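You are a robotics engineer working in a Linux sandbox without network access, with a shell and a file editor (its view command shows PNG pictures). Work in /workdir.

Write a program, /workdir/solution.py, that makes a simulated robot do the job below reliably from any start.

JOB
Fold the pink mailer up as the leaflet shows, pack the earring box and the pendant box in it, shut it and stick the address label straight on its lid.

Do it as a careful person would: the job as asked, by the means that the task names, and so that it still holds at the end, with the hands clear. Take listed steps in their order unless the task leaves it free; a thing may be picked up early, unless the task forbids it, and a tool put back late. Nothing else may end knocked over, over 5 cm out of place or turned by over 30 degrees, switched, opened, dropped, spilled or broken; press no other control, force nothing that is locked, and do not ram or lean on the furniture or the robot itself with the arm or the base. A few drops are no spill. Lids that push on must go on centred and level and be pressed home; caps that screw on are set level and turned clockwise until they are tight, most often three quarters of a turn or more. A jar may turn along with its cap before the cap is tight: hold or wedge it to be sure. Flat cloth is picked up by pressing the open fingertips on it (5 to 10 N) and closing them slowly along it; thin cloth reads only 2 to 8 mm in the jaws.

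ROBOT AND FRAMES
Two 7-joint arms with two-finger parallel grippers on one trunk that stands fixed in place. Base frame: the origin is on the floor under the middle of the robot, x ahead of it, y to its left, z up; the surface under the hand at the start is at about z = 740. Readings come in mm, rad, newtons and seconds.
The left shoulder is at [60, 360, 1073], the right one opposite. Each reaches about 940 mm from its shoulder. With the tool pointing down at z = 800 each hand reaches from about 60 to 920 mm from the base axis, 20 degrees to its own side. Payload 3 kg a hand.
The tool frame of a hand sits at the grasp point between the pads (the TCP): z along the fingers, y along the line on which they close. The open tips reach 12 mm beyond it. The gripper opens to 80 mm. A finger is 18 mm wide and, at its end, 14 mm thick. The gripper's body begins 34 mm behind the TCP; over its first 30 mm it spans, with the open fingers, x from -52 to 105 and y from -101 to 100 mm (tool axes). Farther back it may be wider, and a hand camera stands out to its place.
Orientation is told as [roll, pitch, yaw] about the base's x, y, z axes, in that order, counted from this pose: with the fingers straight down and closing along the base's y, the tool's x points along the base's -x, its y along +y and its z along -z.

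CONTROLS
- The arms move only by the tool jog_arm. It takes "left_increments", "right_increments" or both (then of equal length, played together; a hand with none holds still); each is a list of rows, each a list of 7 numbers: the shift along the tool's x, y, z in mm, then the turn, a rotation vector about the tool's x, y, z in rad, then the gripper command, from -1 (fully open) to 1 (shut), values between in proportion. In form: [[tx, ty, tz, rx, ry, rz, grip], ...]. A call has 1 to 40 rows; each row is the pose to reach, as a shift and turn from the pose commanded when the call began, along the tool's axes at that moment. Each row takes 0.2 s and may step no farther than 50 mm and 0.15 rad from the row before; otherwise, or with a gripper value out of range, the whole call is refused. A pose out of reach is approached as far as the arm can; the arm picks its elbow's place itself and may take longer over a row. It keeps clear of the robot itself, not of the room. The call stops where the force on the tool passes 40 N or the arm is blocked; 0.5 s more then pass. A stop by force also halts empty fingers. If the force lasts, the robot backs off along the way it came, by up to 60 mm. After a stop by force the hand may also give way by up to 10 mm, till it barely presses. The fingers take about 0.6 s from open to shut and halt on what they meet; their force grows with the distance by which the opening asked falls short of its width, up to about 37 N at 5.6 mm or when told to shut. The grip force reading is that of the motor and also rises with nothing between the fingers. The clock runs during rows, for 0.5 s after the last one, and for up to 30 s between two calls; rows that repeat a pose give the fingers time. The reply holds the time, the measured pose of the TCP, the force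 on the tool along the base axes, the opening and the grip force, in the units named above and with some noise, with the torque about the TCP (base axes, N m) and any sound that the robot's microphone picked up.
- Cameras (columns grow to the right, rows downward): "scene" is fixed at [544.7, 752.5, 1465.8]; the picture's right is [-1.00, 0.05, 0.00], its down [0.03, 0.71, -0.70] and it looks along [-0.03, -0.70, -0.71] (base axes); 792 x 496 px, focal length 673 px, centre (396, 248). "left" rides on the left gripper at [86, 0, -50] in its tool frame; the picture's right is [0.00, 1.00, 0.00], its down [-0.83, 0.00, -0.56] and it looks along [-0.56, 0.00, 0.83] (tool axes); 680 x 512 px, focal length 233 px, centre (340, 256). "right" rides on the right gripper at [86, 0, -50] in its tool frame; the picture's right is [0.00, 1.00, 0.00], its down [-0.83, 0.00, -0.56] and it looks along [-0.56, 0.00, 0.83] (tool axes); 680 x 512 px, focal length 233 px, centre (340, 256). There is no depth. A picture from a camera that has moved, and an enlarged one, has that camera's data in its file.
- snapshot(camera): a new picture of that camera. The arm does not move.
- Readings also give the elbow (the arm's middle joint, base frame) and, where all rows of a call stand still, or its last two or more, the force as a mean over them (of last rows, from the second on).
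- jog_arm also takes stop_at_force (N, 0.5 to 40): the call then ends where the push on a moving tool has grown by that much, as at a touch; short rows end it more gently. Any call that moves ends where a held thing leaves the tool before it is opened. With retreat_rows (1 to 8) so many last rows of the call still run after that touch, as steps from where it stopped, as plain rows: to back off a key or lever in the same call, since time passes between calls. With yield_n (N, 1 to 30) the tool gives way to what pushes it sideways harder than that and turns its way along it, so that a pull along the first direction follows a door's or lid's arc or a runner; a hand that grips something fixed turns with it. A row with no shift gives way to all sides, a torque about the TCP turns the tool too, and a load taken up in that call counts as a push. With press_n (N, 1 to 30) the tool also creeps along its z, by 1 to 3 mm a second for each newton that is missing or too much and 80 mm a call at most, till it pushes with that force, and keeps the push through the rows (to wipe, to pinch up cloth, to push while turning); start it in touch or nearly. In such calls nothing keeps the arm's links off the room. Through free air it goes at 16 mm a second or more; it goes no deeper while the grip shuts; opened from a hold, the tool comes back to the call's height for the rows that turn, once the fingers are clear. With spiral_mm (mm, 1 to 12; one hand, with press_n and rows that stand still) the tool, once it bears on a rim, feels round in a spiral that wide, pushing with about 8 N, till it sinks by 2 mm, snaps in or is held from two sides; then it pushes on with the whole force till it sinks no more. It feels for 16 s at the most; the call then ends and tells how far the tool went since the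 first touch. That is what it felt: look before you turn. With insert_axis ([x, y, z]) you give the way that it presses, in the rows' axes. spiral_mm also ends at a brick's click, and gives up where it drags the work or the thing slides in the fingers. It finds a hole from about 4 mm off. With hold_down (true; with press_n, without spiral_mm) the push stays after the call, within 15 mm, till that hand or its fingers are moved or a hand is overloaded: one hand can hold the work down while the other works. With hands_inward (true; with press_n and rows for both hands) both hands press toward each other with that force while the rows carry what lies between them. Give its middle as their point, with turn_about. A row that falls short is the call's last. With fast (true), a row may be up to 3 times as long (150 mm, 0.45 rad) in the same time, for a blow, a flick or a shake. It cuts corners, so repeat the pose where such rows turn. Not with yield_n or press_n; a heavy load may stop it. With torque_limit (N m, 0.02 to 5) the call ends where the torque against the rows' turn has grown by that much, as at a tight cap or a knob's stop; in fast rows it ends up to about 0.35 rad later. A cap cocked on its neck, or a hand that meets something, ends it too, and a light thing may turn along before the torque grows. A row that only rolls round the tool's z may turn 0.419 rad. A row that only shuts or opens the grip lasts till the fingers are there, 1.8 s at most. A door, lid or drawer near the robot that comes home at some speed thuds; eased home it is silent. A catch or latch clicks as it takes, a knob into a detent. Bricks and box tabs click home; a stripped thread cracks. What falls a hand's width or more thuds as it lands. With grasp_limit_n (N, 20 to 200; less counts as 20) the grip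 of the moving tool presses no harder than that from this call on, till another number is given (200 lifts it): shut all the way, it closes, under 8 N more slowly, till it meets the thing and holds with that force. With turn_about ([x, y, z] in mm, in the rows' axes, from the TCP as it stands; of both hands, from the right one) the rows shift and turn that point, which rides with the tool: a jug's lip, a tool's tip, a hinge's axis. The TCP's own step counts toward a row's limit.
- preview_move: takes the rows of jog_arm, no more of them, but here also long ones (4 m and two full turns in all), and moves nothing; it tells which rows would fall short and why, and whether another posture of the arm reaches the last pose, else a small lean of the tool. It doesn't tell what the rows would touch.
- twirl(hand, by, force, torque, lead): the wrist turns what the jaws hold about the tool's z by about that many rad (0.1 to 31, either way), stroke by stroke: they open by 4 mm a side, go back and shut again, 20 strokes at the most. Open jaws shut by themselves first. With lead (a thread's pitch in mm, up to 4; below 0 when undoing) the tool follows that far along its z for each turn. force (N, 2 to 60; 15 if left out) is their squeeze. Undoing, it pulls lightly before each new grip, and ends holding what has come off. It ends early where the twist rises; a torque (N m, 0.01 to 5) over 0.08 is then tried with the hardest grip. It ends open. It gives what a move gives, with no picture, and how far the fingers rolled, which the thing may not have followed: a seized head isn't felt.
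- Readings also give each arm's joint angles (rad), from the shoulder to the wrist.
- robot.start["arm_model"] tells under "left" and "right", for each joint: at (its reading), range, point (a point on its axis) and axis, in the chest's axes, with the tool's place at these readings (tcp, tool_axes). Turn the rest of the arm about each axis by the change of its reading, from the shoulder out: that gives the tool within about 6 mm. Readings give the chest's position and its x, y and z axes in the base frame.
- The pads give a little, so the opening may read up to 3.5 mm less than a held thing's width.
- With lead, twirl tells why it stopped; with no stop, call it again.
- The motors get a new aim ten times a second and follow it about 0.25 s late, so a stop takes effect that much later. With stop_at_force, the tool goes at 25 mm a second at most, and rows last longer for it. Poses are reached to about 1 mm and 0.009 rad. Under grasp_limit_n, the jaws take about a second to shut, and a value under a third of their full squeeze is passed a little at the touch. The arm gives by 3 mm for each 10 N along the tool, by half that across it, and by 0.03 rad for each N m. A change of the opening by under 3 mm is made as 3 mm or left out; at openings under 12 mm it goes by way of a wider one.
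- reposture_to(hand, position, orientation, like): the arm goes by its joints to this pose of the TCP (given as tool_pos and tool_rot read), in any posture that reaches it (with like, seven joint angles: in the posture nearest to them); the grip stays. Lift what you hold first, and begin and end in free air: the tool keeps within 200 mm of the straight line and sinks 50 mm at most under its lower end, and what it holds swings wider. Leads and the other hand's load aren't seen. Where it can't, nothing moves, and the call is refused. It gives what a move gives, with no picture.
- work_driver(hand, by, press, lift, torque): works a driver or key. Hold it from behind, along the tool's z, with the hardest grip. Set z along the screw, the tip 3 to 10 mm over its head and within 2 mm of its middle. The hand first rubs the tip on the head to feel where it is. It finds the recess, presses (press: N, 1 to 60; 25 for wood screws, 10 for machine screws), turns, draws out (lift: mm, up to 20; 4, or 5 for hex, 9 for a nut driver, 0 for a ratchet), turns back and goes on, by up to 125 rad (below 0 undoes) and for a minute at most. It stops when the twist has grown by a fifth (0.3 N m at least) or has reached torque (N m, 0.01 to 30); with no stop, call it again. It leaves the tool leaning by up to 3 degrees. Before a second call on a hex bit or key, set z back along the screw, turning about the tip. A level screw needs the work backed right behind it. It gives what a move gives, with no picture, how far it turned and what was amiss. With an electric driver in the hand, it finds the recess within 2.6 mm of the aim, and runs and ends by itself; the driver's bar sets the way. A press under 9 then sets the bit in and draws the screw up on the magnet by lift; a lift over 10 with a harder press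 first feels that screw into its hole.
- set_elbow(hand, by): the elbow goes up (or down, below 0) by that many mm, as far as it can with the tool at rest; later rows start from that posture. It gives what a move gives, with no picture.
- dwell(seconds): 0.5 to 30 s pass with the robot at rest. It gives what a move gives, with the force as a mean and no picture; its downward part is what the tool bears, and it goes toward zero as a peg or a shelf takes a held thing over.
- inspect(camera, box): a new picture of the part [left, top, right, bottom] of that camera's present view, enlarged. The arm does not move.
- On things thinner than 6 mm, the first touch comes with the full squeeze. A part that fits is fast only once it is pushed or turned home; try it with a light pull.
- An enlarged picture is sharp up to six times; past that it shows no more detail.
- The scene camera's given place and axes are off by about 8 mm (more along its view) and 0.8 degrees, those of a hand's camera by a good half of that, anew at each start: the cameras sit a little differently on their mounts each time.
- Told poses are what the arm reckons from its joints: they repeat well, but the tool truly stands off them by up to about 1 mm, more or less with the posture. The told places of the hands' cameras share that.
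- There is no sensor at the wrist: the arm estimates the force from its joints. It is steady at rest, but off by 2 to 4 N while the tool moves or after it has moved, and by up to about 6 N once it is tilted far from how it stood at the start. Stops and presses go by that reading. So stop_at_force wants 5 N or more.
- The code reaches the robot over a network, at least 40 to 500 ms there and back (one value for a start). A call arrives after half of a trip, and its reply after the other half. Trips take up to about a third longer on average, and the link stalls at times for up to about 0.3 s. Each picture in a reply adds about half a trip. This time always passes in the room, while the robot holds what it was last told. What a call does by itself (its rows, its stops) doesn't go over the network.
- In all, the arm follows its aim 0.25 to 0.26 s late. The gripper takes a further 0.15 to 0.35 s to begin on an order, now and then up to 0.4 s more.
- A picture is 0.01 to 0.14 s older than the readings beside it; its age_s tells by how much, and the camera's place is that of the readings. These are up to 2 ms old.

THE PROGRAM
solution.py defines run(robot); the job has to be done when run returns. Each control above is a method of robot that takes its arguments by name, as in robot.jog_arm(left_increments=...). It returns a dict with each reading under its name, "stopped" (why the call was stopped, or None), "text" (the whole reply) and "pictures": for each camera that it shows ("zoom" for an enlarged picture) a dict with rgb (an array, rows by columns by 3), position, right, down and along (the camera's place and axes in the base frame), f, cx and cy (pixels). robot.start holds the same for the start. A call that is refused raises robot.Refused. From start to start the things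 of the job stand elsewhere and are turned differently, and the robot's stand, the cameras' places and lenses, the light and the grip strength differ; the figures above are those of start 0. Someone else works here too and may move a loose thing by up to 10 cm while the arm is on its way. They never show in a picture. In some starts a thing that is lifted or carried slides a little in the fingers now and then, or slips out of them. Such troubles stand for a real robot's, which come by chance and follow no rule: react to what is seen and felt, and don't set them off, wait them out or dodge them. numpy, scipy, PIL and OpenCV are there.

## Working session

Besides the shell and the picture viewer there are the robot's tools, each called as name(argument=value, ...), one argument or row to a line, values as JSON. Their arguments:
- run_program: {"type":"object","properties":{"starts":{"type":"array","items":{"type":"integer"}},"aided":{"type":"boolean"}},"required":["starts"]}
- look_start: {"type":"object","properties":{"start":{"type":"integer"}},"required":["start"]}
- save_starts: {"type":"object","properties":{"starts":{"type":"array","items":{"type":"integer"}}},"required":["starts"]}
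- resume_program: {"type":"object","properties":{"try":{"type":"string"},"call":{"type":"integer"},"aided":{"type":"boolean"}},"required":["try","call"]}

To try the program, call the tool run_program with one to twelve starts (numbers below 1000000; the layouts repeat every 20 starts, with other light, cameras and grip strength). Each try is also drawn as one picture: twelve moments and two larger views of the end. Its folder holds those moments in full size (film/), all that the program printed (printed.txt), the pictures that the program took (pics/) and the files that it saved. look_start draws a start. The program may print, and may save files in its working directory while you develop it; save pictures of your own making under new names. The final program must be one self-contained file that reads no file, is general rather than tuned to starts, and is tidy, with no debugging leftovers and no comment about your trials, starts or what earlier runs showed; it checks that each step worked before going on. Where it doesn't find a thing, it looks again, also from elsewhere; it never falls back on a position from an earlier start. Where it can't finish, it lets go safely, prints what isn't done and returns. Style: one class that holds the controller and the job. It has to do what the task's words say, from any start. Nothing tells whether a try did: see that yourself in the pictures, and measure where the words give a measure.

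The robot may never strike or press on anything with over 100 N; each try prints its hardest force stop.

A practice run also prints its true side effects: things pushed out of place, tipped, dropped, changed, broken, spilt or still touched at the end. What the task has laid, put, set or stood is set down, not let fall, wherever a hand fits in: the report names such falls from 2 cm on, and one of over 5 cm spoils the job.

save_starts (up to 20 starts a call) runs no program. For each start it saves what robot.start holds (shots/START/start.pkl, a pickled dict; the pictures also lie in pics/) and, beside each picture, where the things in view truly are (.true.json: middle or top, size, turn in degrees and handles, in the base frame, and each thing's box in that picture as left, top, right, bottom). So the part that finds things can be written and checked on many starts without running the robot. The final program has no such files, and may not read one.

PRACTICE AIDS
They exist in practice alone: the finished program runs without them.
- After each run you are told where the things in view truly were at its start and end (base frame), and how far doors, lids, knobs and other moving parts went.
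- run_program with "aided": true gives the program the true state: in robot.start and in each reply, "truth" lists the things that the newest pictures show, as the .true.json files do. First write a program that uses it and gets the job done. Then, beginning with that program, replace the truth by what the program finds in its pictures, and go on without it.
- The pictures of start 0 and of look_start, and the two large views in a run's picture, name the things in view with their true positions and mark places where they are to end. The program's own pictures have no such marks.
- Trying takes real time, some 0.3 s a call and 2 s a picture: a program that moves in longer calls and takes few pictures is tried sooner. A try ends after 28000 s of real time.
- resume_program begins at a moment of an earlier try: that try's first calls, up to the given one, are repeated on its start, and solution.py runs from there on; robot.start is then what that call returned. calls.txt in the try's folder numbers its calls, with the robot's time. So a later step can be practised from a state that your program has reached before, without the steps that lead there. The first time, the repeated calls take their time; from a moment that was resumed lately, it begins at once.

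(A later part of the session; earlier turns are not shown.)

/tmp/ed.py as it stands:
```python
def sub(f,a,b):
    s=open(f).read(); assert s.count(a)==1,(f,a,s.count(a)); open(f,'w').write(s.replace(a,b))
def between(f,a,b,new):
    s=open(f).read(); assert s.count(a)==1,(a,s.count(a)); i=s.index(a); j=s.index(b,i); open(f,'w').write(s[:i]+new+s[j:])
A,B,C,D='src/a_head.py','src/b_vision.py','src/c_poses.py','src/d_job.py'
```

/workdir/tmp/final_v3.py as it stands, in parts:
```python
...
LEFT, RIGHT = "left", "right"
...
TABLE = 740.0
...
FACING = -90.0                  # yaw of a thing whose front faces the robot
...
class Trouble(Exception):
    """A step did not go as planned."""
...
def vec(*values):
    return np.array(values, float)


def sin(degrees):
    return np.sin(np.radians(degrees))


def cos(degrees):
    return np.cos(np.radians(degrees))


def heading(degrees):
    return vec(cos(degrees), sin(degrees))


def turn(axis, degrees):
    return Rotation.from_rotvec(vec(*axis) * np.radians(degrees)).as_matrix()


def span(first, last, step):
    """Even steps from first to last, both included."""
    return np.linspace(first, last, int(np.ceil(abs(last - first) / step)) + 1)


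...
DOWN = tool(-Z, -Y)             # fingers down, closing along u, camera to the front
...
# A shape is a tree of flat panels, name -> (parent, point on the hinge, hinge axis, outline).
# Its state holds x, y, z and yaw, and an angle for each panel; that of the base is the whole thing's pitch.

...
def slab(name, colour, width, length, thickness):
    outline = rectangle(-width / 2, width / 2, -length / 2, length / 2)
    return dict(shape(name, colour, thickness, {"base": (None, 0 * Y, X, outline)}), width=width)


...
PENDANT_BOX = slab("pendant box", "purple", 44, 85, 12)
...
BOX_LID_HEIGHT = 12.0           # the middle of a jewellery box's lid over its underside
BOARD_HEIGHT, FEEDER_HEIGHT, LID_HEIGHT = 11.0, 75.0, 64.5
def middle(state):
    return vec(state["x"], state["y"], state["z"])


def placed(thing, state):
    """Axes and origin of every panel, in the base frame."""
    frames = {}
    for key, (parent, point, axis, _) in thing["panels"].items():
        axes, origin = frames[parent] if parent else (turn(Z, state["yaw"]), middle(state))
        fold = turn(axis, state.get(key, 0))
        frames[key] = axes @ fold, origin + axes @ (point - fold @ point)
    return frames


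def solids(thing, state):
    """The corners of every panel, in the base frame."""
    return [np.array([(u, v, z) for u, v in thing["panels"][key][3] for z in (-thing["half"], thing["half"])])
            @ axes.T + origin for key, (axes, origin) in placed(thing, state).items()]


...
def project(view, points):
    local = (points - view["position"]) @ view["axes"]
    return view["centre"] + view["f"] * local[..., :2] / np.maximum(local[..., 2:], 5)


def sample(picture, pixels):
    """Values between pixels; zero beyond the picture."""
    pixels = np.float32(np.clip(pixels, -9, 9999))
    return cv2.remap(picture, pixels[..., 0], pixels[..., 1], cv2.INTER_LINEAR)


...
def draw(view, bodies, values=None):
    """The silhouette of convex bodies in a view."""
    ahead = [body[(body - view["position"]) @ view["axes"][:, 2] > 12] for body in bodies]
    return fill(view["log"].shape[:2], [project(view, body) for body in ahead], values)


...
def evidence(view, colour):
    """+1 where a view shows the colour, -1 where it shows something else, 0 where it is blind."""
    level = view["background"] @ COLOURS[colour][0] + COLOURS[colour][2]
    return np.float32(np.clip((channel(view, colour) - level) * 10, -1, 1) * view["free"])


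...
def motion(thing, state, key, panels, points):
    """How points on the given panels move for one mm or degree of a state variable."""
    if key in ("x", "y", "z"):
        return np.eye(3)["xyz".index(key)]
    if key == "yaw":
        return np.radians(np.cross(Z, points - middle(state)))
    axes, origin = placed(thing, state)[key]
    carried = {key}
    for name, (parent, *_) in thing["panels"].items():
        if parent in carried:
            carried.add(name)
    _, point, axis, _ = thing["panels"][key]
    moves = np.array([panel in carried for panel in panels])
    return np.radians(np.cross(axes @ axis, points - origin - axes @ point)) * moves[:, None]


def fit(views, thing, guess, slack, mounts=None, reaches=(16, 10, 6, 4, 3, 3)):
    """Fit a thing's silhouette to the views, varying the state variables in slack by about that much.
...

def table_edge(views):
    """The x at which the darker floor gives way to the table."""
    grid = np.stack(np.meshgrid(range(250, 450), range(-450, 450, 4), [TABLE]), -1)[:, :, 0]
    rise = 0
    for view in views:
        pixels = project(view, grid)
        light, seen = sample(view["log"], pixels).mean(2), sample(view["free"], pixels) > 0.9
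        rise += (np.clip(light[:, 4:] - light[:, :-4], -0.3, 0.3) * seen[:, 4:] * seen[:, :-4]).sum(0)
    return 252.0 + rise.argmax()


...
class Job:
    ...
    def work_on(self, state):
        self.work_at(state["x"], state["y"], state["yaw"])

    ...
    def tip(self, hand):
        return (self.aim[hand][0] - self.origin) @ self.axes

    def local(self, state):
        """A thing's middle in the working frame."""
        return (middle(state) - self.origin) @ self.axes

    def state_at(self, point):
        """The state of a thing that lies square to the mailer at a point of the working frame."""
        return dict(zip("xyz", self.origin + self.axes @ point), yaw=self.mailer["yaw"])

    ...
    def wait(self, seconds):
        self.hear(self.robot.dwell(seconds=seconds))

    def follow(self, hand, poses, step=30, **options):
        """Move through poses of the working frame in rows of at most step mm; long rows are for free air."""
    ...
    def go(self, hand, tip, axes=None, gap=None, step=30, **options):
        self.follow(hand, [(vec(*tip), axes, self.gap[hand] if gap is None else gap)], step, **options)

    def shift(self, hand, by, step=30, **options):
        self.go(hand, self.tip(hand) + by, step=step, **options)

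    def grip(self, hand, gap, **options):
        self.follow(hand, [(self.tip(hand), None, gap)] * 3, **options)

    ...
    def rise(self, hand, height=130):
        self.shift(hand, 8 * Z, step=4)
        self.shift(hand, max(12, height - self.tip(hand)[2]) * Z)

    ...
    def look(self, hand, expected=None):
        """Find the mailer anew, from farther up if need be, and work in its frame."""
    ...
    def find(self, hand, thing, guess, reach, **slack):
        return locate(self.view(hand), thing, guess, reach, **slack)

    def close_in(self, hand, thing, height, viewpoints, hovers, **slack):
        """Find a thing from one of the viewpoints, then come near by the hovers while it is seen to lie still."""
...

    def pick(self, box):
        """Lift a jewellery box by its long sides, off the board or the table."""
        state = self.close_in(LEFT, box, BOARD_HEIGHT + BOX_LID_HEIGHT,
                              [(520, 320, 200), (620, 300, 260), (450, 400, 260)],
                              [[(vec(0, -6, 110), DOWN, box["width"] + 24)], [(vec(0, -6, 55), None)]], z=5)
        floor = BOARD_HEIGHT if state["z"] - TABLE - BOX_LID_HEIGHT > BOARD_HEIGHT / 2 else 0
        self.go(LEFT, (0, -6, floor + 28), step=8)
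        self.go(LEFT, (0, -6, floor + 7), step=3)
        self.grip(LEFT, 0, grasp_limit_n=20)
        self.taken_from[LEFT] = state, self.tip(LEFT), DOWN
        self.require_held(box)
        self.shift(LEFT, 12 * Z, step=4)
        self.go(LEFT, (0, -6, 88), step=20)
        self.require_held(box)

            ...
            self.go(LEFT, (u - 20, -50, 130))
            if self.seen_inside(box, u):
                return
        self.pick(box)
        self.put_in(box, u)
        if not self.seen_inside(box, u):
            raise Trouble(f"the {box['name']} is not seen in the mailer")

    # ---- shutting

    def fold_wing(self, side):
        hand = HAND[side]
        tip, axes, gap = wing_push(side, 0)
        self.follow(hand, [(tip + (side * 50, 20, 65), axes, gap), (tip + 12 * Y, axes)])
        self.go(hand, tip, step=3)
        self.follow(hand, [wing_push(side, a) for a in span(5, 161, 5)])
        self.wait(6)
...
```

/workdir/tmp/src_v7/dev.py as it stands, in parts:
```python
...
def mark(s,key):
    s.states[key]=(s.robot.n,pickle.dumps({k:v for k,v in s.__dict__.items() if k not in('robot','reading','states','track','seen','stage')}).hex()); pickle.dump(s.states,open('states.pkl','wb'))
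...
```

View /workdir/tmp/p.png

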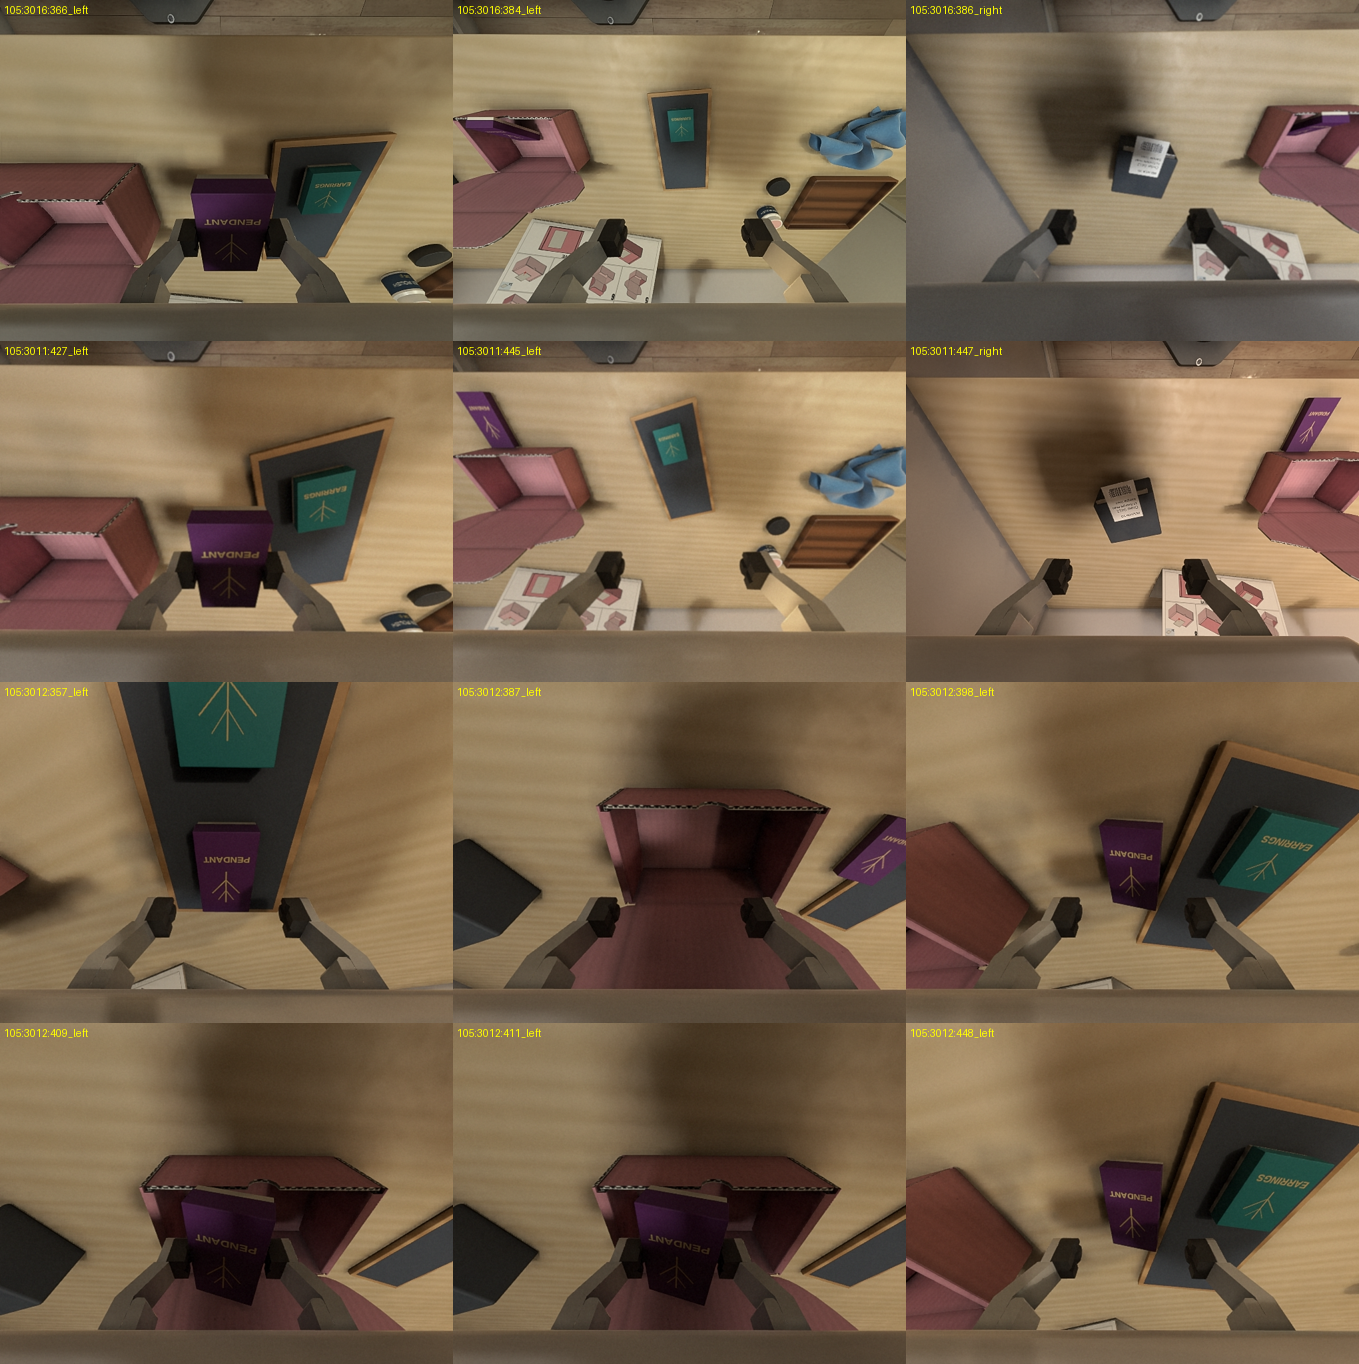

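```bash
cd /workdir
python3 - <<'E'
exec(open('/tmp/ed.py').read())
sub(A,"# Its state holds x, y, z and yaw, and an angle for each panel; that of the base is the whole thing's pitch.","# Its state holds x, y, z, yaw and roll, and an angle for each panel; that of the base is the whole thing's pitch.")
sub(A,"outline)}), width=width)","outline)}), width=width, length=length)")
sub(A,'''    frames = {}
    for key, (parent, point, axis, _) in thing["panels"].items():
        axes, origin = frames[parent] if parent else (turn(Z, state["yaw"]), middle(state))
''','''    frames, root = {}, (turn(Z, state["yaw"]) @ turn(Y, state.get("roll", 0)), middle(state))
    for key, (parent, point, axis, _) in thing["panels"].items():
        axes, origin = frames[parent] if parent else root
''')
sub(B,'''    if key == "yaw":
        return np.radians(np.cross(Z, points - middle(state)))
''','''    if key in ("yaw", "roll"):
        return np.radians(np.cross(Z if key == "yaw" else turn(Z, state["yaw"]) @ Y, points - middle(state)))
''')
sub(B,"def table_edge(views):",'''def locate_fallen(views, box):
    """A jewellery box anywhere on the left or middle of the table, flat or leaning; None if it is not there."""
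    pictures = [evidence(view, box["colour"]) for view in views]
    grid = np.mgrid[340:780:4, -200:520:4, TABLE + 12:TABLE + 50:6].reshape(3, 110, -1).T
    votes = np.array([sample(cv2.GaussianBlur(np.maximum(picture, 0), (0, 0), 10), project(view, grid)).ravel()
                      for view, picture in zip(views, pictures)])
    best = np.sqrt(votes).sum(0).argmax()
    seen = [(view, picture) for view, picture, vote in zip(views, pictures, votes[:, best]) if vote > 0.2]
    if len(seen) < 2:
        return None

    def score(state):
        return sum((draw(view, solids(box, state)) * picture).sum() for view, picture in seen)
    centre, fits = dict(zip("xyz", grid.reshape(-1, 3)[best])), []
    for pitch in range(-75, 76, 25):
        guess = max((dict(centre, yaw=FACING + yaw, base=pitch) for yaw in range(-90, 90, 15)), key=score)
        fits.append(fit([view for view, _ in seen], box, guess, dict(x=15, y=15, z=15, yaw=15, base=15, roll=15))[0])
    state = max(fits, key=score)
    return state if score(state) > 0 else None


def table_edge(views):''')
between(D,"    def pick(self, box):","    # ---- shutting",'''    def pick(self, box, state, v, z, lift=88):
        """Lift a jewellery box by its long sides, with the fingertips so far behind its middle and up."""
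        self.go(LEFT, (0, v, z + 21), step=8)
        self.go(LEFT, (0, v, z), step=3)
        self.grip(LEFT, 0, grasp_limit_n=20)
        self.taken_from[LEFT] = state, self.tip(LEFT), DOWN
        self.require_held(box)
        self.shift(LEFT, 12 * Z, step=4)
        self.go(LEFT, (0, v, lift), step=20)
        self.require_held(box)

    def require_held(self, box):
        if abs(self.reading["left_finger_gap"] - box["width"]) > 5:
            if self.reading["left_finger_gap"] < 10:
                del self.taken_from[LEFT]
            raise Trouble(f"the {box['name']} is not between the fingers")

    def pick_off_board(self, box):
        state = self.close_in(LEFT, box, BOARD_HEIGHT + BOX_LID_HEIGHT,
                              [(520, 320, 200), (620, 300, 260), (450, 400, 260)],
                              [[(vec(0, -6, 110), DOWN, box["width"] + 24)], [(vec(0, -6, 55), None)]], z=5)
        floor = BOARD_HEIGHT if state["z"] - TABLE - BOX_LID_HEIGHT > BOARD_HEIGHT / 2 else 0
        self.pick(box, state, -6, floor + 7)

    def find_fallen(self, box):
        """Look down from several sides for a box that got away."""
        self.work_on(self.mailer)
        self.rise(LEFT, 250)
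        views = []
        for u, v, yaw in ((-250, -20, 0), (0, -30, 0), (70, 0, -90), (-70, 30, 60)):
            self.go(LEFT, (u - 20 * self.failures, v, 250), turn(Z, yaw) @ DOWN, gap=80, step=45)
            views.append(self.view(LEFT))
        state = locate_fallen(views, box)
        if state is None:
            raise Trouble(f"the {box['name']} is not found")
        return state

    def pick_fallen(self, box, state, v, z, lift=88):
        self.work_on(state)
        self.follow(LEFT, [(vec(0, v, 250), DOWN, box["width"] + 20), (vec(0, v, z + 60), DOWN)])
        self.pick(box, state, v, z, lift)

    def lay_flat(self, box, state):
        """Stand a leaning box on its low end before the tray, and lay it down by letting it turn in the fingers."""
        high, pitch, half = np.sign(state["base"]), abs(state["base"]), box["length"] / 2
        self.pick_fallen(box, state, high * 12 * cos(pitch), state["z"] - TABLE + 12 * sin(pitch) - 9, lift=130)
        self.work_on(self.mailer)
        pads = [(half + 12) * heading(a) + BOX_LID_HEIGHT * heading(a + 90) for a in span(pitch, 10, 3)]
        arc = [(vec(0, high * (along - half) - 115, up - 9), DOWN) for along, up in pads]
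        self.follow(LEFT, [(vec(*arc[0][0][:2], z), DOWN) for z in (130, arc[0][0][2] + 15)], step=20)
        self.require_held(box)
        self.follow(LEFT, arc, step=3)
        self.grip(LEFT, box["width"] + 20, grasp_limit_n=200)
        del self.taken_from[LEFT]

    def put_in(self, box, u):
        """Bring the held box over the front wall and set it down so far right of the tray's middle."""
        ahead = -self.taken_from[LEFT][1][1]
        self.work_on(self.mailer)
        ways = [[(-190, -60)], [(-150, -100), (u, -100), (u, -2 - ahead)]]
        for hovers in ways if self.tip(LEFT)[0] < -150 else [ways[1][1:]]:
            self.follow(LEFT, [(vec(*hover, 88), DOWN) for hover in hovers], step=20)
            self.require_held(box)
            self.look(LEFT)
        held = self.find(LEFT, box, self.state_at(self.tip(LEFT) + (0, ahead, 5)), 20, z=5, base=10, roll=10)
        self.require_held(box)
        if held is not None:
            ahead = (self.local(held) - self.tip(LEFT))[1]
        v = min(1, 2 - ahead)
        self.go(LEFT, (u, v, 84), DOWN, step=10)
        self.go(LEFT, (u, v, 35), step=8)
        self.go(LEFT, (u, v, 22), step=2)
        self.grip(LEFT, box["width"] + 3, grasp_limit_n=200)
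        del self.taken_from[LEFT]
        self.go(LEFT, (u, v, 80), step=15)

    def lies_inside(self, state):
        return state is not None and (np.abs(self.local(state)) < (65, 45, 38)).all()

    def pack(self, box):
        """Put a box in the tray, beside the other one; after a failure, from wherever it has come to lie."""
        u = 25 if not self.packed else np.clip(self.packed[0] - 49 * np.sign(self.packed[0]), -32, 32)
        lying = self.find_fallen(box) if self.failures else None
        if lying and abs(lying["base"]) > 30:
            self.lay_flat(box, lying)
            lying = self.find_fallen(box)
        if not self.lies_inside(lying):
            if lying:
                self.pick_fallen(box, lying, -18, max(7, lying["z"] - TABLE - 5))
            else:
                self.pick_off_board(box)
            self.put_in(box, u)
            self.go(LEFT, (u, -10, 110), DOWN, gap=80)
            lying = self.find(LEFT, box, self.state_at((u, 2, 3 + BOX_LID_HEIGHT)), 80)
        self.follow(LEFT, [(vec(u - 20, -50, max(130, self.tip(LEFT)[2])), DOWN), (vec(-190, -60, 130), None)])
        if not self.lies_inside(lying):
            raise Trouble(f"the {box['name']} is not seen in the mailer")
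        self.packed.append(self.local(lying)[0])

''')
E
cat > /tmp/x.py <<'E'
_ff=Job.find_fallen
def _log_ff(s,box):
    try: st=_ff(s,box)
    except Trouble: st=None
    t=s.robot.th.get(box['name'])
    _p(f' FALLEN#{s.robot.n}',st and (s.local(st),vec(st['yaw'],st['base'],st.get('roll',0))),'true',s.local(dict(zip('xyz',t['centre']))),t['yaw'],t['tilt'],box['name'] in s.robot.fresh)
    if st is None: raise Trouble('nf')
    return st
Job.find_fallen=_log_ff
def drops(s,box,places):
    s.pick_off_board(box)
    for u,v in places:
        s.work_on(s.mailer); _p('DROP',u,v,s.robot.n); ahead=-s.taken_from[LEFT][1][1]
        if s.tip(LEFT)[0]<-150<u: s.follow(LEFT,[(vec(-150,-100,88),DOWN),(vec(u,-100,88),DOWN)],step=20)
        s.go(LEFT,(u,v-ahead,88),DOWN,step=20); s.grip(LEFT,box['width']+4,grasp_limit_n=200); del s.taken_from[LEFT]; s.wait(1)
        mark(s,f'{u},{v}')
        s.failures=1
        lying=s.find_fallen(box)
        if abs(lying['base'])>30:
            s.lay_flat(box,lying); lying=s.find_fallen(box)
        if s.lies_inside(lying): _p('inside'); return
        s.pick_fallen(box,lying,-18,max(7,lying['z']-TABLE-5))
def exp(s):
    drops(s,PENDANT_BOX,[(-225,-10),(-150,-95),(25,-88),(25,-75),(25,-62),(25,-48),(25,-35),(25,-22)])
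    s.put_in(PENDANT_BOX,25)
E
./mk2 x 96_2012 13
```

```text
resume 096_start2012 call 363
```

```bash
cd /workdir && wc -l src/*.py && cat /tmp/x.py && cat mk2 && cat lv
```

```text
  197 src/a_head.py
  244 src/b_vision.py
  153 src/c_poses.py
  900 src/d_job.py
   98 src/dev.py
 1592 total
_ff=Job.find_fallen
def _log_ff(s,box):
    try: st=_ff(s,box)
    except Trouble: st=None
    t=s.robot.th.get(box['name'])
    _p(f' FALLEN#{s.robot.n}',st and (s.local(st),vec(st['yaw'],st['base'],st.get('roll',0))),'true',s.local(dict(zip('xyz',t['centre']))),t['yaw'],t['tilt'],box['name'] in s.robot.fresh)
    if st is None: raise Trouble('nf')
    return st
Job.find_fallen=_log_ff
def drops(s,box,places):
    s.pick_off_board(box)
    for u,v in places:
        s.work_on(s.mailer); _p('DROP',u,v,s.robot.n); ahead=-s.taken_from[LEFT][1][1]
        if s.tip(LEFT)[0]<-150<u: s.follow(LEFT,[(vec(-150,-100,88),DOWN),(vec(u,-100,88),DOWN)],step=20)
        s.go(LEFT,(u,v-ahead,88),DOWN,step=20); s.grip(LEFT,box['width']+4,grasp_limit_n=200); del s.taken_from[LEFT]; s.wait(1)
        mark(s,f'{u},{v}')
        s.failures=1
        lying=s.find_fallen(box)
        if abs(lying['base'])>30:
            s.lay_flat(box,lying); lying=s.find_fallen(box)
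        if s.lies_inside(lying): _p('inside'); return
        s.pick_fallen(box,lying,-18,max(7,lying['z']-TABLE-5))
def exp(s):
    drops(s,PENDANT_BOX,[(-225,-10),(-150,-95),(25,-88),(25,-75),(25,-62),(25,-48),(25,-35),(25,-22)])
    s.put_in(PENDANT_BOX,25)
#!/usr/bin/env python3
"""./mk2 final | ./mk2 [LAST] | ./mk2 RUN_START FIRST [LAST]"""
import sys,pickle,glob
src=''.join(open(f).read() for f in sorted(glob.glob('src/[a-d]_*.py'))); a=sys.argv[1:]
X=''
if a[:1]==['x']: a=a[1:]; X=open('/tmp/x.py').read()
if a!=['final']:
    r,first,last=None,0,99
    if len(a)==1: last=int(a[0])
    elif a:
        run,st=a[0].split('_'); d=f'runs/{int(run):03d}_start{st}'; first=int(a[1]); r=pickle.load(open(d+'/states.pkl','rb'))[first]; print('resume',d[5:],'call',r[0])
        if len(a)>2: last=int(a[2])
    src+=f'\nRESUME={r!r}\nFIRST,LAST={first},{last}\n'+open('src/dev.py').read()+X
compile(src,'s','exec'); open('solution.py','w').write(src)
#!/bin/bash
# ./lv RUN_START [pattern] [width] : stage, look and trouble lines (or lines matching the pattern)
r=${1%_*}; s=${1#*_}; f=$(printf "/workdir/runs/%03d_start%s/log.txt" $((10#$r)) $s)
if [ -z "$2" ]; then grep -vE '^ m#|^PRINT Not done' $f; grep -E '^ m#.*(heard|short|stop|force)' $f | sed 's/hand out of reach, approached as far as the arm can//'; else grep -E "$2" $f; fi | sed -e 's/  */ /g' -e 's/\[ /[/g' | cut -c1-${3:-220}
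```

```bash
cd /workdir && cat src/a_head.py src/c_poses.py
```

```text
"""Fold the pink mailer, pack the two jewellery boxes, shut it and stick the label on.

Work is planned in the frame of the thing at hand: u to its right, v to its back and z up from
the table, in mm and degrees.  A pose is (fingertip, tool axes) or (fingertip, tool axes, opening).
Things are found by fitting their outlines to the hand cameras' pictures.
"""
import re
from contextlib import suppress
from functools import partial

import cv2
import numpy as np
from scipy.spatial.transform import Rotation

LEFT, RIGHT = "left", "right"
HAND = {-1: LEFT, 1: RIGHT}
X, Y, Z = np.eye(3)
TABLE = 740.0
TIP = 12.0                      # the fingertips' reach beyond the TCP
FACING = -90.0                  # yaw of a thing whose front faces the robot
FLAT_TOOL = np.diag([-1.0, 1.0, -1.0])
POSTURE = np.array([-0.1, -0.31, 0.17, 2.56, 0.07, 0.89, 0.0])     # joint angles of a parked arm
LOWEST_YAW = {LEFT: -262.0, RIGHT: -88.0}   # each wrist reaches one full turn from here


class Trouble(Exception):
    """A step did not go as planned."""


class Stopped(Trouble):
    """A hand met more force than the arm allows."""


# ---------------------------------------------------------------- geometry

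def vec(*values):
    return np.array(values, float)


def sin(degrees):
    return np.sin(np.radians(degrees))


def cos(degrees):
    return np.cos(np.radians(degrees))


def heading(degrees):
    return vec(cos(degrees), sin(degrees))


def turn(axis, degrees):
    return Rotation.from_rotvec(vec(*axis) * np.radians(degrees)).as_matrix()


def span(first, last, step):
    """Even steps from first to last, both included."""
    return np.linspace(first, last, int(np.ceil(abs(last - first) / step)) + 1)


def tool(fingers, camera):
    """Tool axes from the way the fingers point and the side that the camera is on."""
    z = vec(*fingers) / np.linalg.norm(fingers)
    x = vec(*camera) - z * (z @ camera)
    x /= np.linalg.norm(x)
    return np.c_[x, np.cross(z, x), z]


DOWN = tool(-Z, -Y)             # fingers down, closing along u, camera to the front


def split(hand, axes):
    """Tool axes as a tilt and a yaw within the wrist's range, for blending orientations."""
    normal = np.cross(-Z, axes[:, 2])
    size = np.linalg.norm(normal)
    tilt = normal * np.arctan2(size, -axes[2, 2]) / max(size, 1e-9)
    level = Rotation.from_rotvec(-tilt).as_matrix() @ axes @ FLAT_TOOL
    lowest = np.radians(LOWEST_YAW[hand])
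    return np.r_[tilt, (np.arctan2(level[1, 0], level[0, 0]) - lowest) % (2 * np.pi) + lowest]


def join(parts):
    return (Rotation.from_rotvec(parts[:3]) * Rotation.from_rotvec(Z * parts[3])).as_matrix() @ FLAT_TOOL


def between(hand, start, end, step):
    """Poses from one to another in rows of at most step mm; long rows turn faster, too."""
    before, after, way = split(hand, start[1]), split(hand, end[1]), end[0] - start[0]
    swing = 0.1 if step < 40 else 0.14
    count = int(np.ceil(max(1, np.linalg.norm(way) / step - 1e-6, np.linalg.norm(after - before) / swing)))
    return [(start[0] + way * share, join(before + (after - before) * share), end[2])
            for share in np.arange(1, count + 1) / count]


# ---------------------------------------------------------------- shapes
# A shape is a tree of flat panels, name -> (parent, point on the hinge, hinge axis, outline).
# Its state holds x, y, z, yaw and roll, and an angle for each panel; that of the base is the whole thing's pitch.

def rectangle(u0, u1, v0, v1):
    return [(u0, v0), (u1, v0), (u1, v1), (u0, v1)]


def shape(name, colour, thickness, panels):
    """Adds each panel's sides, which of them are bare cut edges, and points along them."""
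    sides, rims = {}, {}
    for key, (*_, outline) in panels.items():
        hinges = [(point, axis) for other, (parent, point, axis, _) in panels.items()
                  if parent and key in (other, parent)]
        corners = np.c_[outline, np.zeros(len(outline))]
        sides[key], rim = [], []
        for a, b in zip(corners, np.roll(corners, -1, 0)):
            cut = bool(hinges) and all(np.abs(np.cross([a - point, b - point], axis)).max() > 1
                                       for point, axis in hinges)
            length = np.linalg.norm(b - a)
            count = max(1, int(length / 4))
            sides[key].append(cut)
            rim += [np.r_[a + (b - a) * (k + 0.5) / count, (b - a) / length, cut] for k in range(count)]
        rims[key] = np.array(rim)
    return dict(name=name, colour=colour, half=thickness / 2, panels=panels, cuts=sides, rims=rims)


def slab(name, colour, width, length, thickness):
    outline = rectangle(-width / 2, width / 2, -length / 2, length / 2)
    return dict(shape(name, colour, thickness, {"base": (None, 0 * Y, X, outline)}), width=width, length=length)


def part(side, name):
    return f"{HAND[side]} {name}"


def mailer_panels():
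    ear = [(80, 58), (130, 58), (130, 97.3), (105, 111.5), (80, 113.3)]
    wing = [(73, 117), (79, 118), (93, 125), (105.5, 135.5), (124.5, 161), (124.5, 195.5), (73, 213.5)]
    tuck = [(68, 221), (68, 253), (66, 261), (61, 268.5), (54, 273.3), (46, 275)]
    panels = {
        "base": (None, 54.4 * Y, X, rectangle(-83, 83, -54.4, 54.4)),
        "front wall": ("base", -54.4 * Y, -X, rectangle(-80, 80, -115.5, -54.4)),
        "back wall": ("base", 54.4 * Y, X, rectangle(-80, 80, 54.4, 116)),
        "lid": ("back wall", 116 * Y, X, rectangle(-73, 73, 116, 220.5)),
        "tuck flap": ("lid", 221 * Y, X, tuck + [(-u, v) for u, v in tuck[::-1]]),
    }
    for side in HAND:
        for name, parent, hinge, outline in (
                ("front ear", "front wall", 80, [(u, -v) for u, v in ear]),
                ("back ear", "back wall", 80, ear),
                ("lid wing", "lid", 73, wing),
                ("outer wall", "base", 83, rectangle(83, 144, -55.7, 55.7)),
                ("wall top", part(side, "outer wall"), 144, rectangle(144, 150.7, -51.5, 51.5)),
                ("inner wall", part(side, "wall top"), 150.7,
                 [(150.7, -51.5), (210.8, -48.5), (210.8, 48.5), (150.7, 51.5)])):
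            panels[part(side, name)] = (parent, side * hinge * X, -side * Y, [(side * u, v) for u, v in outline])
    return panels


MAILER = shape("mailer", "pink", 3, mailer_panels())
WALL_PARTS = ("outer wall", "wall top", "inner wall")
HINGE_RANGES = {"base": (-45, 1), "left front ear": (-30, 125), "right front ear": (-30, 125)}
EARRING_BOX = slab("earring box", "teal", 48, 62, 12)       # the coloured lids only
PENDANT_BOX = slab("pendant box", "purple", 44, 85, 12)
LABEL = slab("label", "white", 61, 81, 0)                   # blur widens it against the dark feeder
LOOSE_LABEL = slab("label", "pale", 60, 80, 0)              # against the mailer or the table
FEEDER_TOP = shape("feeder", "not slate", 0, {"base": (None, 0 * Y, X, rectangle(-60, 60, -14, 100))})
LABEL_PLACE = 21.0              # how far right of the lid's middle the leaflet shows the label
BOX_LID_HEIGHT = 12.0           # the middle of a jewellery box's lid over its underside
BOARD_HEIGHT, FEEDER_HEIGHT, LID_HEIGHT = 11.0, 75.0, 64.5


def middle(state):
    return vec(state["x"], state["y"], state["z"])


def placed(thing, state):
    """Axes and origin of every panel, in the base frame."""
    frames, root = {}, (turn(Z, state["yaw"]) @ turn(Y, state.get("roll", 0)), middle(state))
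    for key, (parent, point, axis, _) in thing["panels"].items():
        axes, origin = frames[parent] if parent else root
        fold = turn(axis, state.get(key, 0))
        frames[key] = axes @ fold, origin + axes @ (point - fold @ point)
    return frames


def solids(thing, state):
    """The corners of every panel, in the base frame."""
    return [np.array([(u, v, z) for u, v in thing["panels"][key][3] for z in (-thing["half"], thing["half"])])
            @ axes.T + origin for key, (axes, origin) in placed(thing, state).items()]


def hand_solids(tip, axes, gap):
    """Points on the parts of a hand, a little enlarged: fingers, body, wrist and last the camera's bracket."""
    g = gap / 2
    boxes = [(-11, 11, g - 2, g + 17, -2, 22), (-12, 12, g - 2, g + 29, 20, 46),
             (-11, 11, -g - 17, 2 - g, -2, 22), (-12, 12, -g - 29, 2 - g, 20, 46),
             (-23, 23, -103, 103, 44, 125), (-52, 52, -52, 52, 120, 320), (-54, 116, -20, 20, 54, 112)]
    grids = [np.mgrid[x0:x1:5j, y0:y1:5j, -d0:-d1:5j] for x0, x1, y0, y1, d0, d1 in boxes]
    return [grid.reshape(3, -1).T @ axes.T + tip for grid in grids]


# ---------------------------------------------------------------- hand poses on the mailer

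CORNER = vec(83, 1.5)           # an outer wall's hinge, as (distance from the middle, height)
SIDE_VIEW = turn(Y, -20) @ tool(-Z, -X)     # the left camera looks across the tray from its left


def sink(axes):
    """How far a tilted fingertip reaches below its middle."""
    return 8.5 * abs(axes[2, 0])


def finger_face(hinge, outward, camera, lean, gap=0):
    """Poses that put a shut finger's back, or an open hand's outer pad, so far out from a hinge and up."""
    tilt = turn(np.cross(outward, Z), lean)
    middle = hinge + tilt @ outward * (-gap / 2 if gap else 13)
    return lambda out, up: (middle + outward * out + Z * up, tilt @ tool(-Z, camera), gap)


def flap_arc(reach, bite, angle):
    """Where a finger's face carries a flap at this angle, the edge lying bite above the fingertip."""
    point = reach * heading(angle) - (0, bite) if angle < 90 else (reach - bite) * heading(angle)
    return point + 1.5 * heading(angle - 90) + (0, 1.5)


def ear_axes(side, end, wall, ear):
    """The foot of an ear's hinge, the way up the hinge and the way along the ear; end is -1 at the front."""
    up, inward = vec(0, end * cos(wall), sin(wall)), vec(0, -end * sin(wall), cos(wall))
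    return vec(side * 80, end * 54.4, 1.5), up, side * X * cos(ear) + inward * sin(ear)


def front_ear_pinch(side, wall, ear, out=0):
    foot, up, along = ear_axes(side, -1, wall, ear)
    return foot + up * (39 + out) + along * 40, tool(-up, along)


EAR_TIP, EAR_TOP = (9, 39, 50), (39, 35, 38)    # grips on a back ear: way up its hinge, way along it, slant


def back_ear_pinch(grip, wall, ear, out=0):
    """The pinch that cranks the back wall up by its right ear; above the crease it bears down to anchor that."""
    height, reach, slant = grip
    foot, up, along = ear_axes(1, 1, wall, ear)
    away = up * cos(slant) + along * sin(slant)
    bear = np.clip((wall + np.degrees(np.arctan2(reach + 5, height + 5)) - 70) / 4, 0, 2)
    return foot + up * height + along * reach + away * out - bear * Z, tool(-away, along)


def back_ear_push(ear, out=0):
    """The open hand's inner finger against the right ear of the standing back wall."""
    foot, up, along = ear_axes(1, 1, 90, ear)
    axes, normal = turn(X, 20) @ DOWN, vec(sin(ear), cos(ear), 0)
    clear = 1.5 + out + 9 * abs(axes[:, 0] @ normal) + 7 * abs(axes[:, 1] @ normal)
    return foot + up * 38 + along * 40 + normal * clear + 47 * X, axes, 80


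ROLL = [(0, 28, 70), (20, 35, 70), (45, 45, 70), (70, 55, 70), (90, 65, 70),
        (90, 90, 70), (90, 110, 60), (90, 130, 45), (90, 150, 30)]      # outer wall, curl, opening


def roll_pose(side, wall, curl, gap, v, pitch, out=0):
    """The inner pad carries the inner wall's edge, with the outer wall and the curl at these angles."""
    joint = CORNER + 61 * heading(wall) + 6.7 * heading(wall + curl / 2)
    angle, axes = wall + curl, turn(X, pitch) @ DOWN
    if angle < 90:
        pad = joint + 59.5 * heading(angle) + (14, -12)
    elif angle < 180:
        pad = joint + 47.5 * heading(angle) + (14, 0)
    else:
        pad = joint + 33.5 * heading(angle)
    s, z = pad + 1.5 * heading(angle - 90) + (gap / 2 + out, sink(axes) * (angle > 90))
    return vec(side * s, v, z), axes, gap


def roll_path(side, keys, v, pitch):
    """Roll poses through keys of (outer wall, curl, opening)."""
    poses = []
    for first, last in zip(keys, keys[1:]):
        wall, curl, gap = np.abs(vec(*last) - first)
        count = int(np.ceil(max(2 * wall + curl, gap) / 7))
        poses += [roll_pose(side, *key, v, pitch) for key in np.linspace(first, last, count + 1)[1:]]
    return poses


def wall_push(side, wall, height, gap, lean, out=0):
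    """The outer pad on an outer wall, so far up from its hinge, with the hand leaning outward."""
    pad = CORNER + height * heading(wall)
    if wall < 90 - lean:
        pad += 8 * heading(wall) - 8 * heading(90 - lean)
    s, z = pad + 1.5 * heading(wall - 90) - heading(-lean) * gap / 2 + (out, 0)
    return vec(side * s, -10, z), turn(Y, side * lean) @ turn(X, 6) @ DOWN, gap


def flap_push(hinge, flat, angle, reach, axes):
    """Shut fingertips on the outside of a flap of the upright lid, which folds toward the front."""
    along, normal = flat * cos(angle) - Y * sin(angle), flat * sin(angle) + Y * cos(angle)
    clear = 1.5 + 9 * abs(axes[:, 0] @ normal) + 14 * abs(axes[:, 1] @ normal)
    return hinge + along * reach + normal * clear, axes, 0


def wing_push(side, angle):
    tilt, swing = np.interp(angle, [0, 90, 160], [55, 47, 26]), np.interp(angle, [0, 160], [-15, 25])
    away = vec(side * cos(swing) * cos(tilt), -sin(swing) * cos(tilt), sin(tilt))
    return flap_push(vec(side * 73, 55, 122), side * X, angle, 36, tool(-away, -Z))


def tuck_push(angle):
    reach = np.interp(angle, [90, 130], [36, 44])
    return flap_push(vec(35, 55, 168), Z, angle, reach, turn(Y, 8) @ tool(-Z, X))


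def lid_corner_pinch(out=0):
    away = vec(-sin(55), 0, cos(55))
    return vec(-60, 55, 146) + away * out, tool(-away, -X)


def upright(angle):
    """The way that tips from straight up toward the front by an angle."""
    return vec(0, -sin(angle), cos(angle))


def tuck_pinch(angle, out=0):
    return vec(20, 55, 168) + upright(angle) * (36 + out), tool(-upright(angle), X)


def lid_straddle(lid, tuck, lean, on_lid=False):
    """The open hand over the lid's front crease: the front finger on the tuck flap, or the rear one on the lid.

    The hand stays wider till the rear fingertip has passed the crease.
    """
    gap, reach = np.interp(tuck, [93, 104], [54, 44]), 36
    crease, across = vec(0, 54.6, 63) + 105 * upright(lid), upright(lean + 90)
    if on_lid:
        tip = crease - reach * upright(lid) + 1.5 * upright(lid - 90) + across * gap / 2
    else:
        beyond = 14 * (lid + tuck - lean < 90)
        tip = (crease + 1.5 * upright(lid + tuck - 90) + (reach + beyond) * upright(lid + tuck)
               - across * (gap / 2 + beyond))
    return tip, tool(-upright(lean), X), gap


LABEL_TILT = turn(X, -40)       # the label's axes in the pinch, its held end up and to the front
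LABEL_AWAY = LABEL_TILT @ vec(-sin(50), -cos(50), 0)
LABEL_AXES = tool(-LABEL_AWAY, LABEL_TILT @ vec(cos(50), -sin(50), 0))
LABEL_HOLD = vec(8, 27, 0)      # the label's middle from the fingertips, in the label's axes


def label_pinch(tip, slip):
    """The pose that has a label that slipped in the pinch where a well held one would be with this fingertip."""
    back = LABEL_TILT @ turn(Z, -slip["yaw"])
    return (tip + LABEL_TILT @ LABEL_HOLD - back @ (LABEL_HOLD + vec(slip["x"], slip["y"], 0)),
            back @ LABEL_TILT.T @ LABEL_AXES)
```

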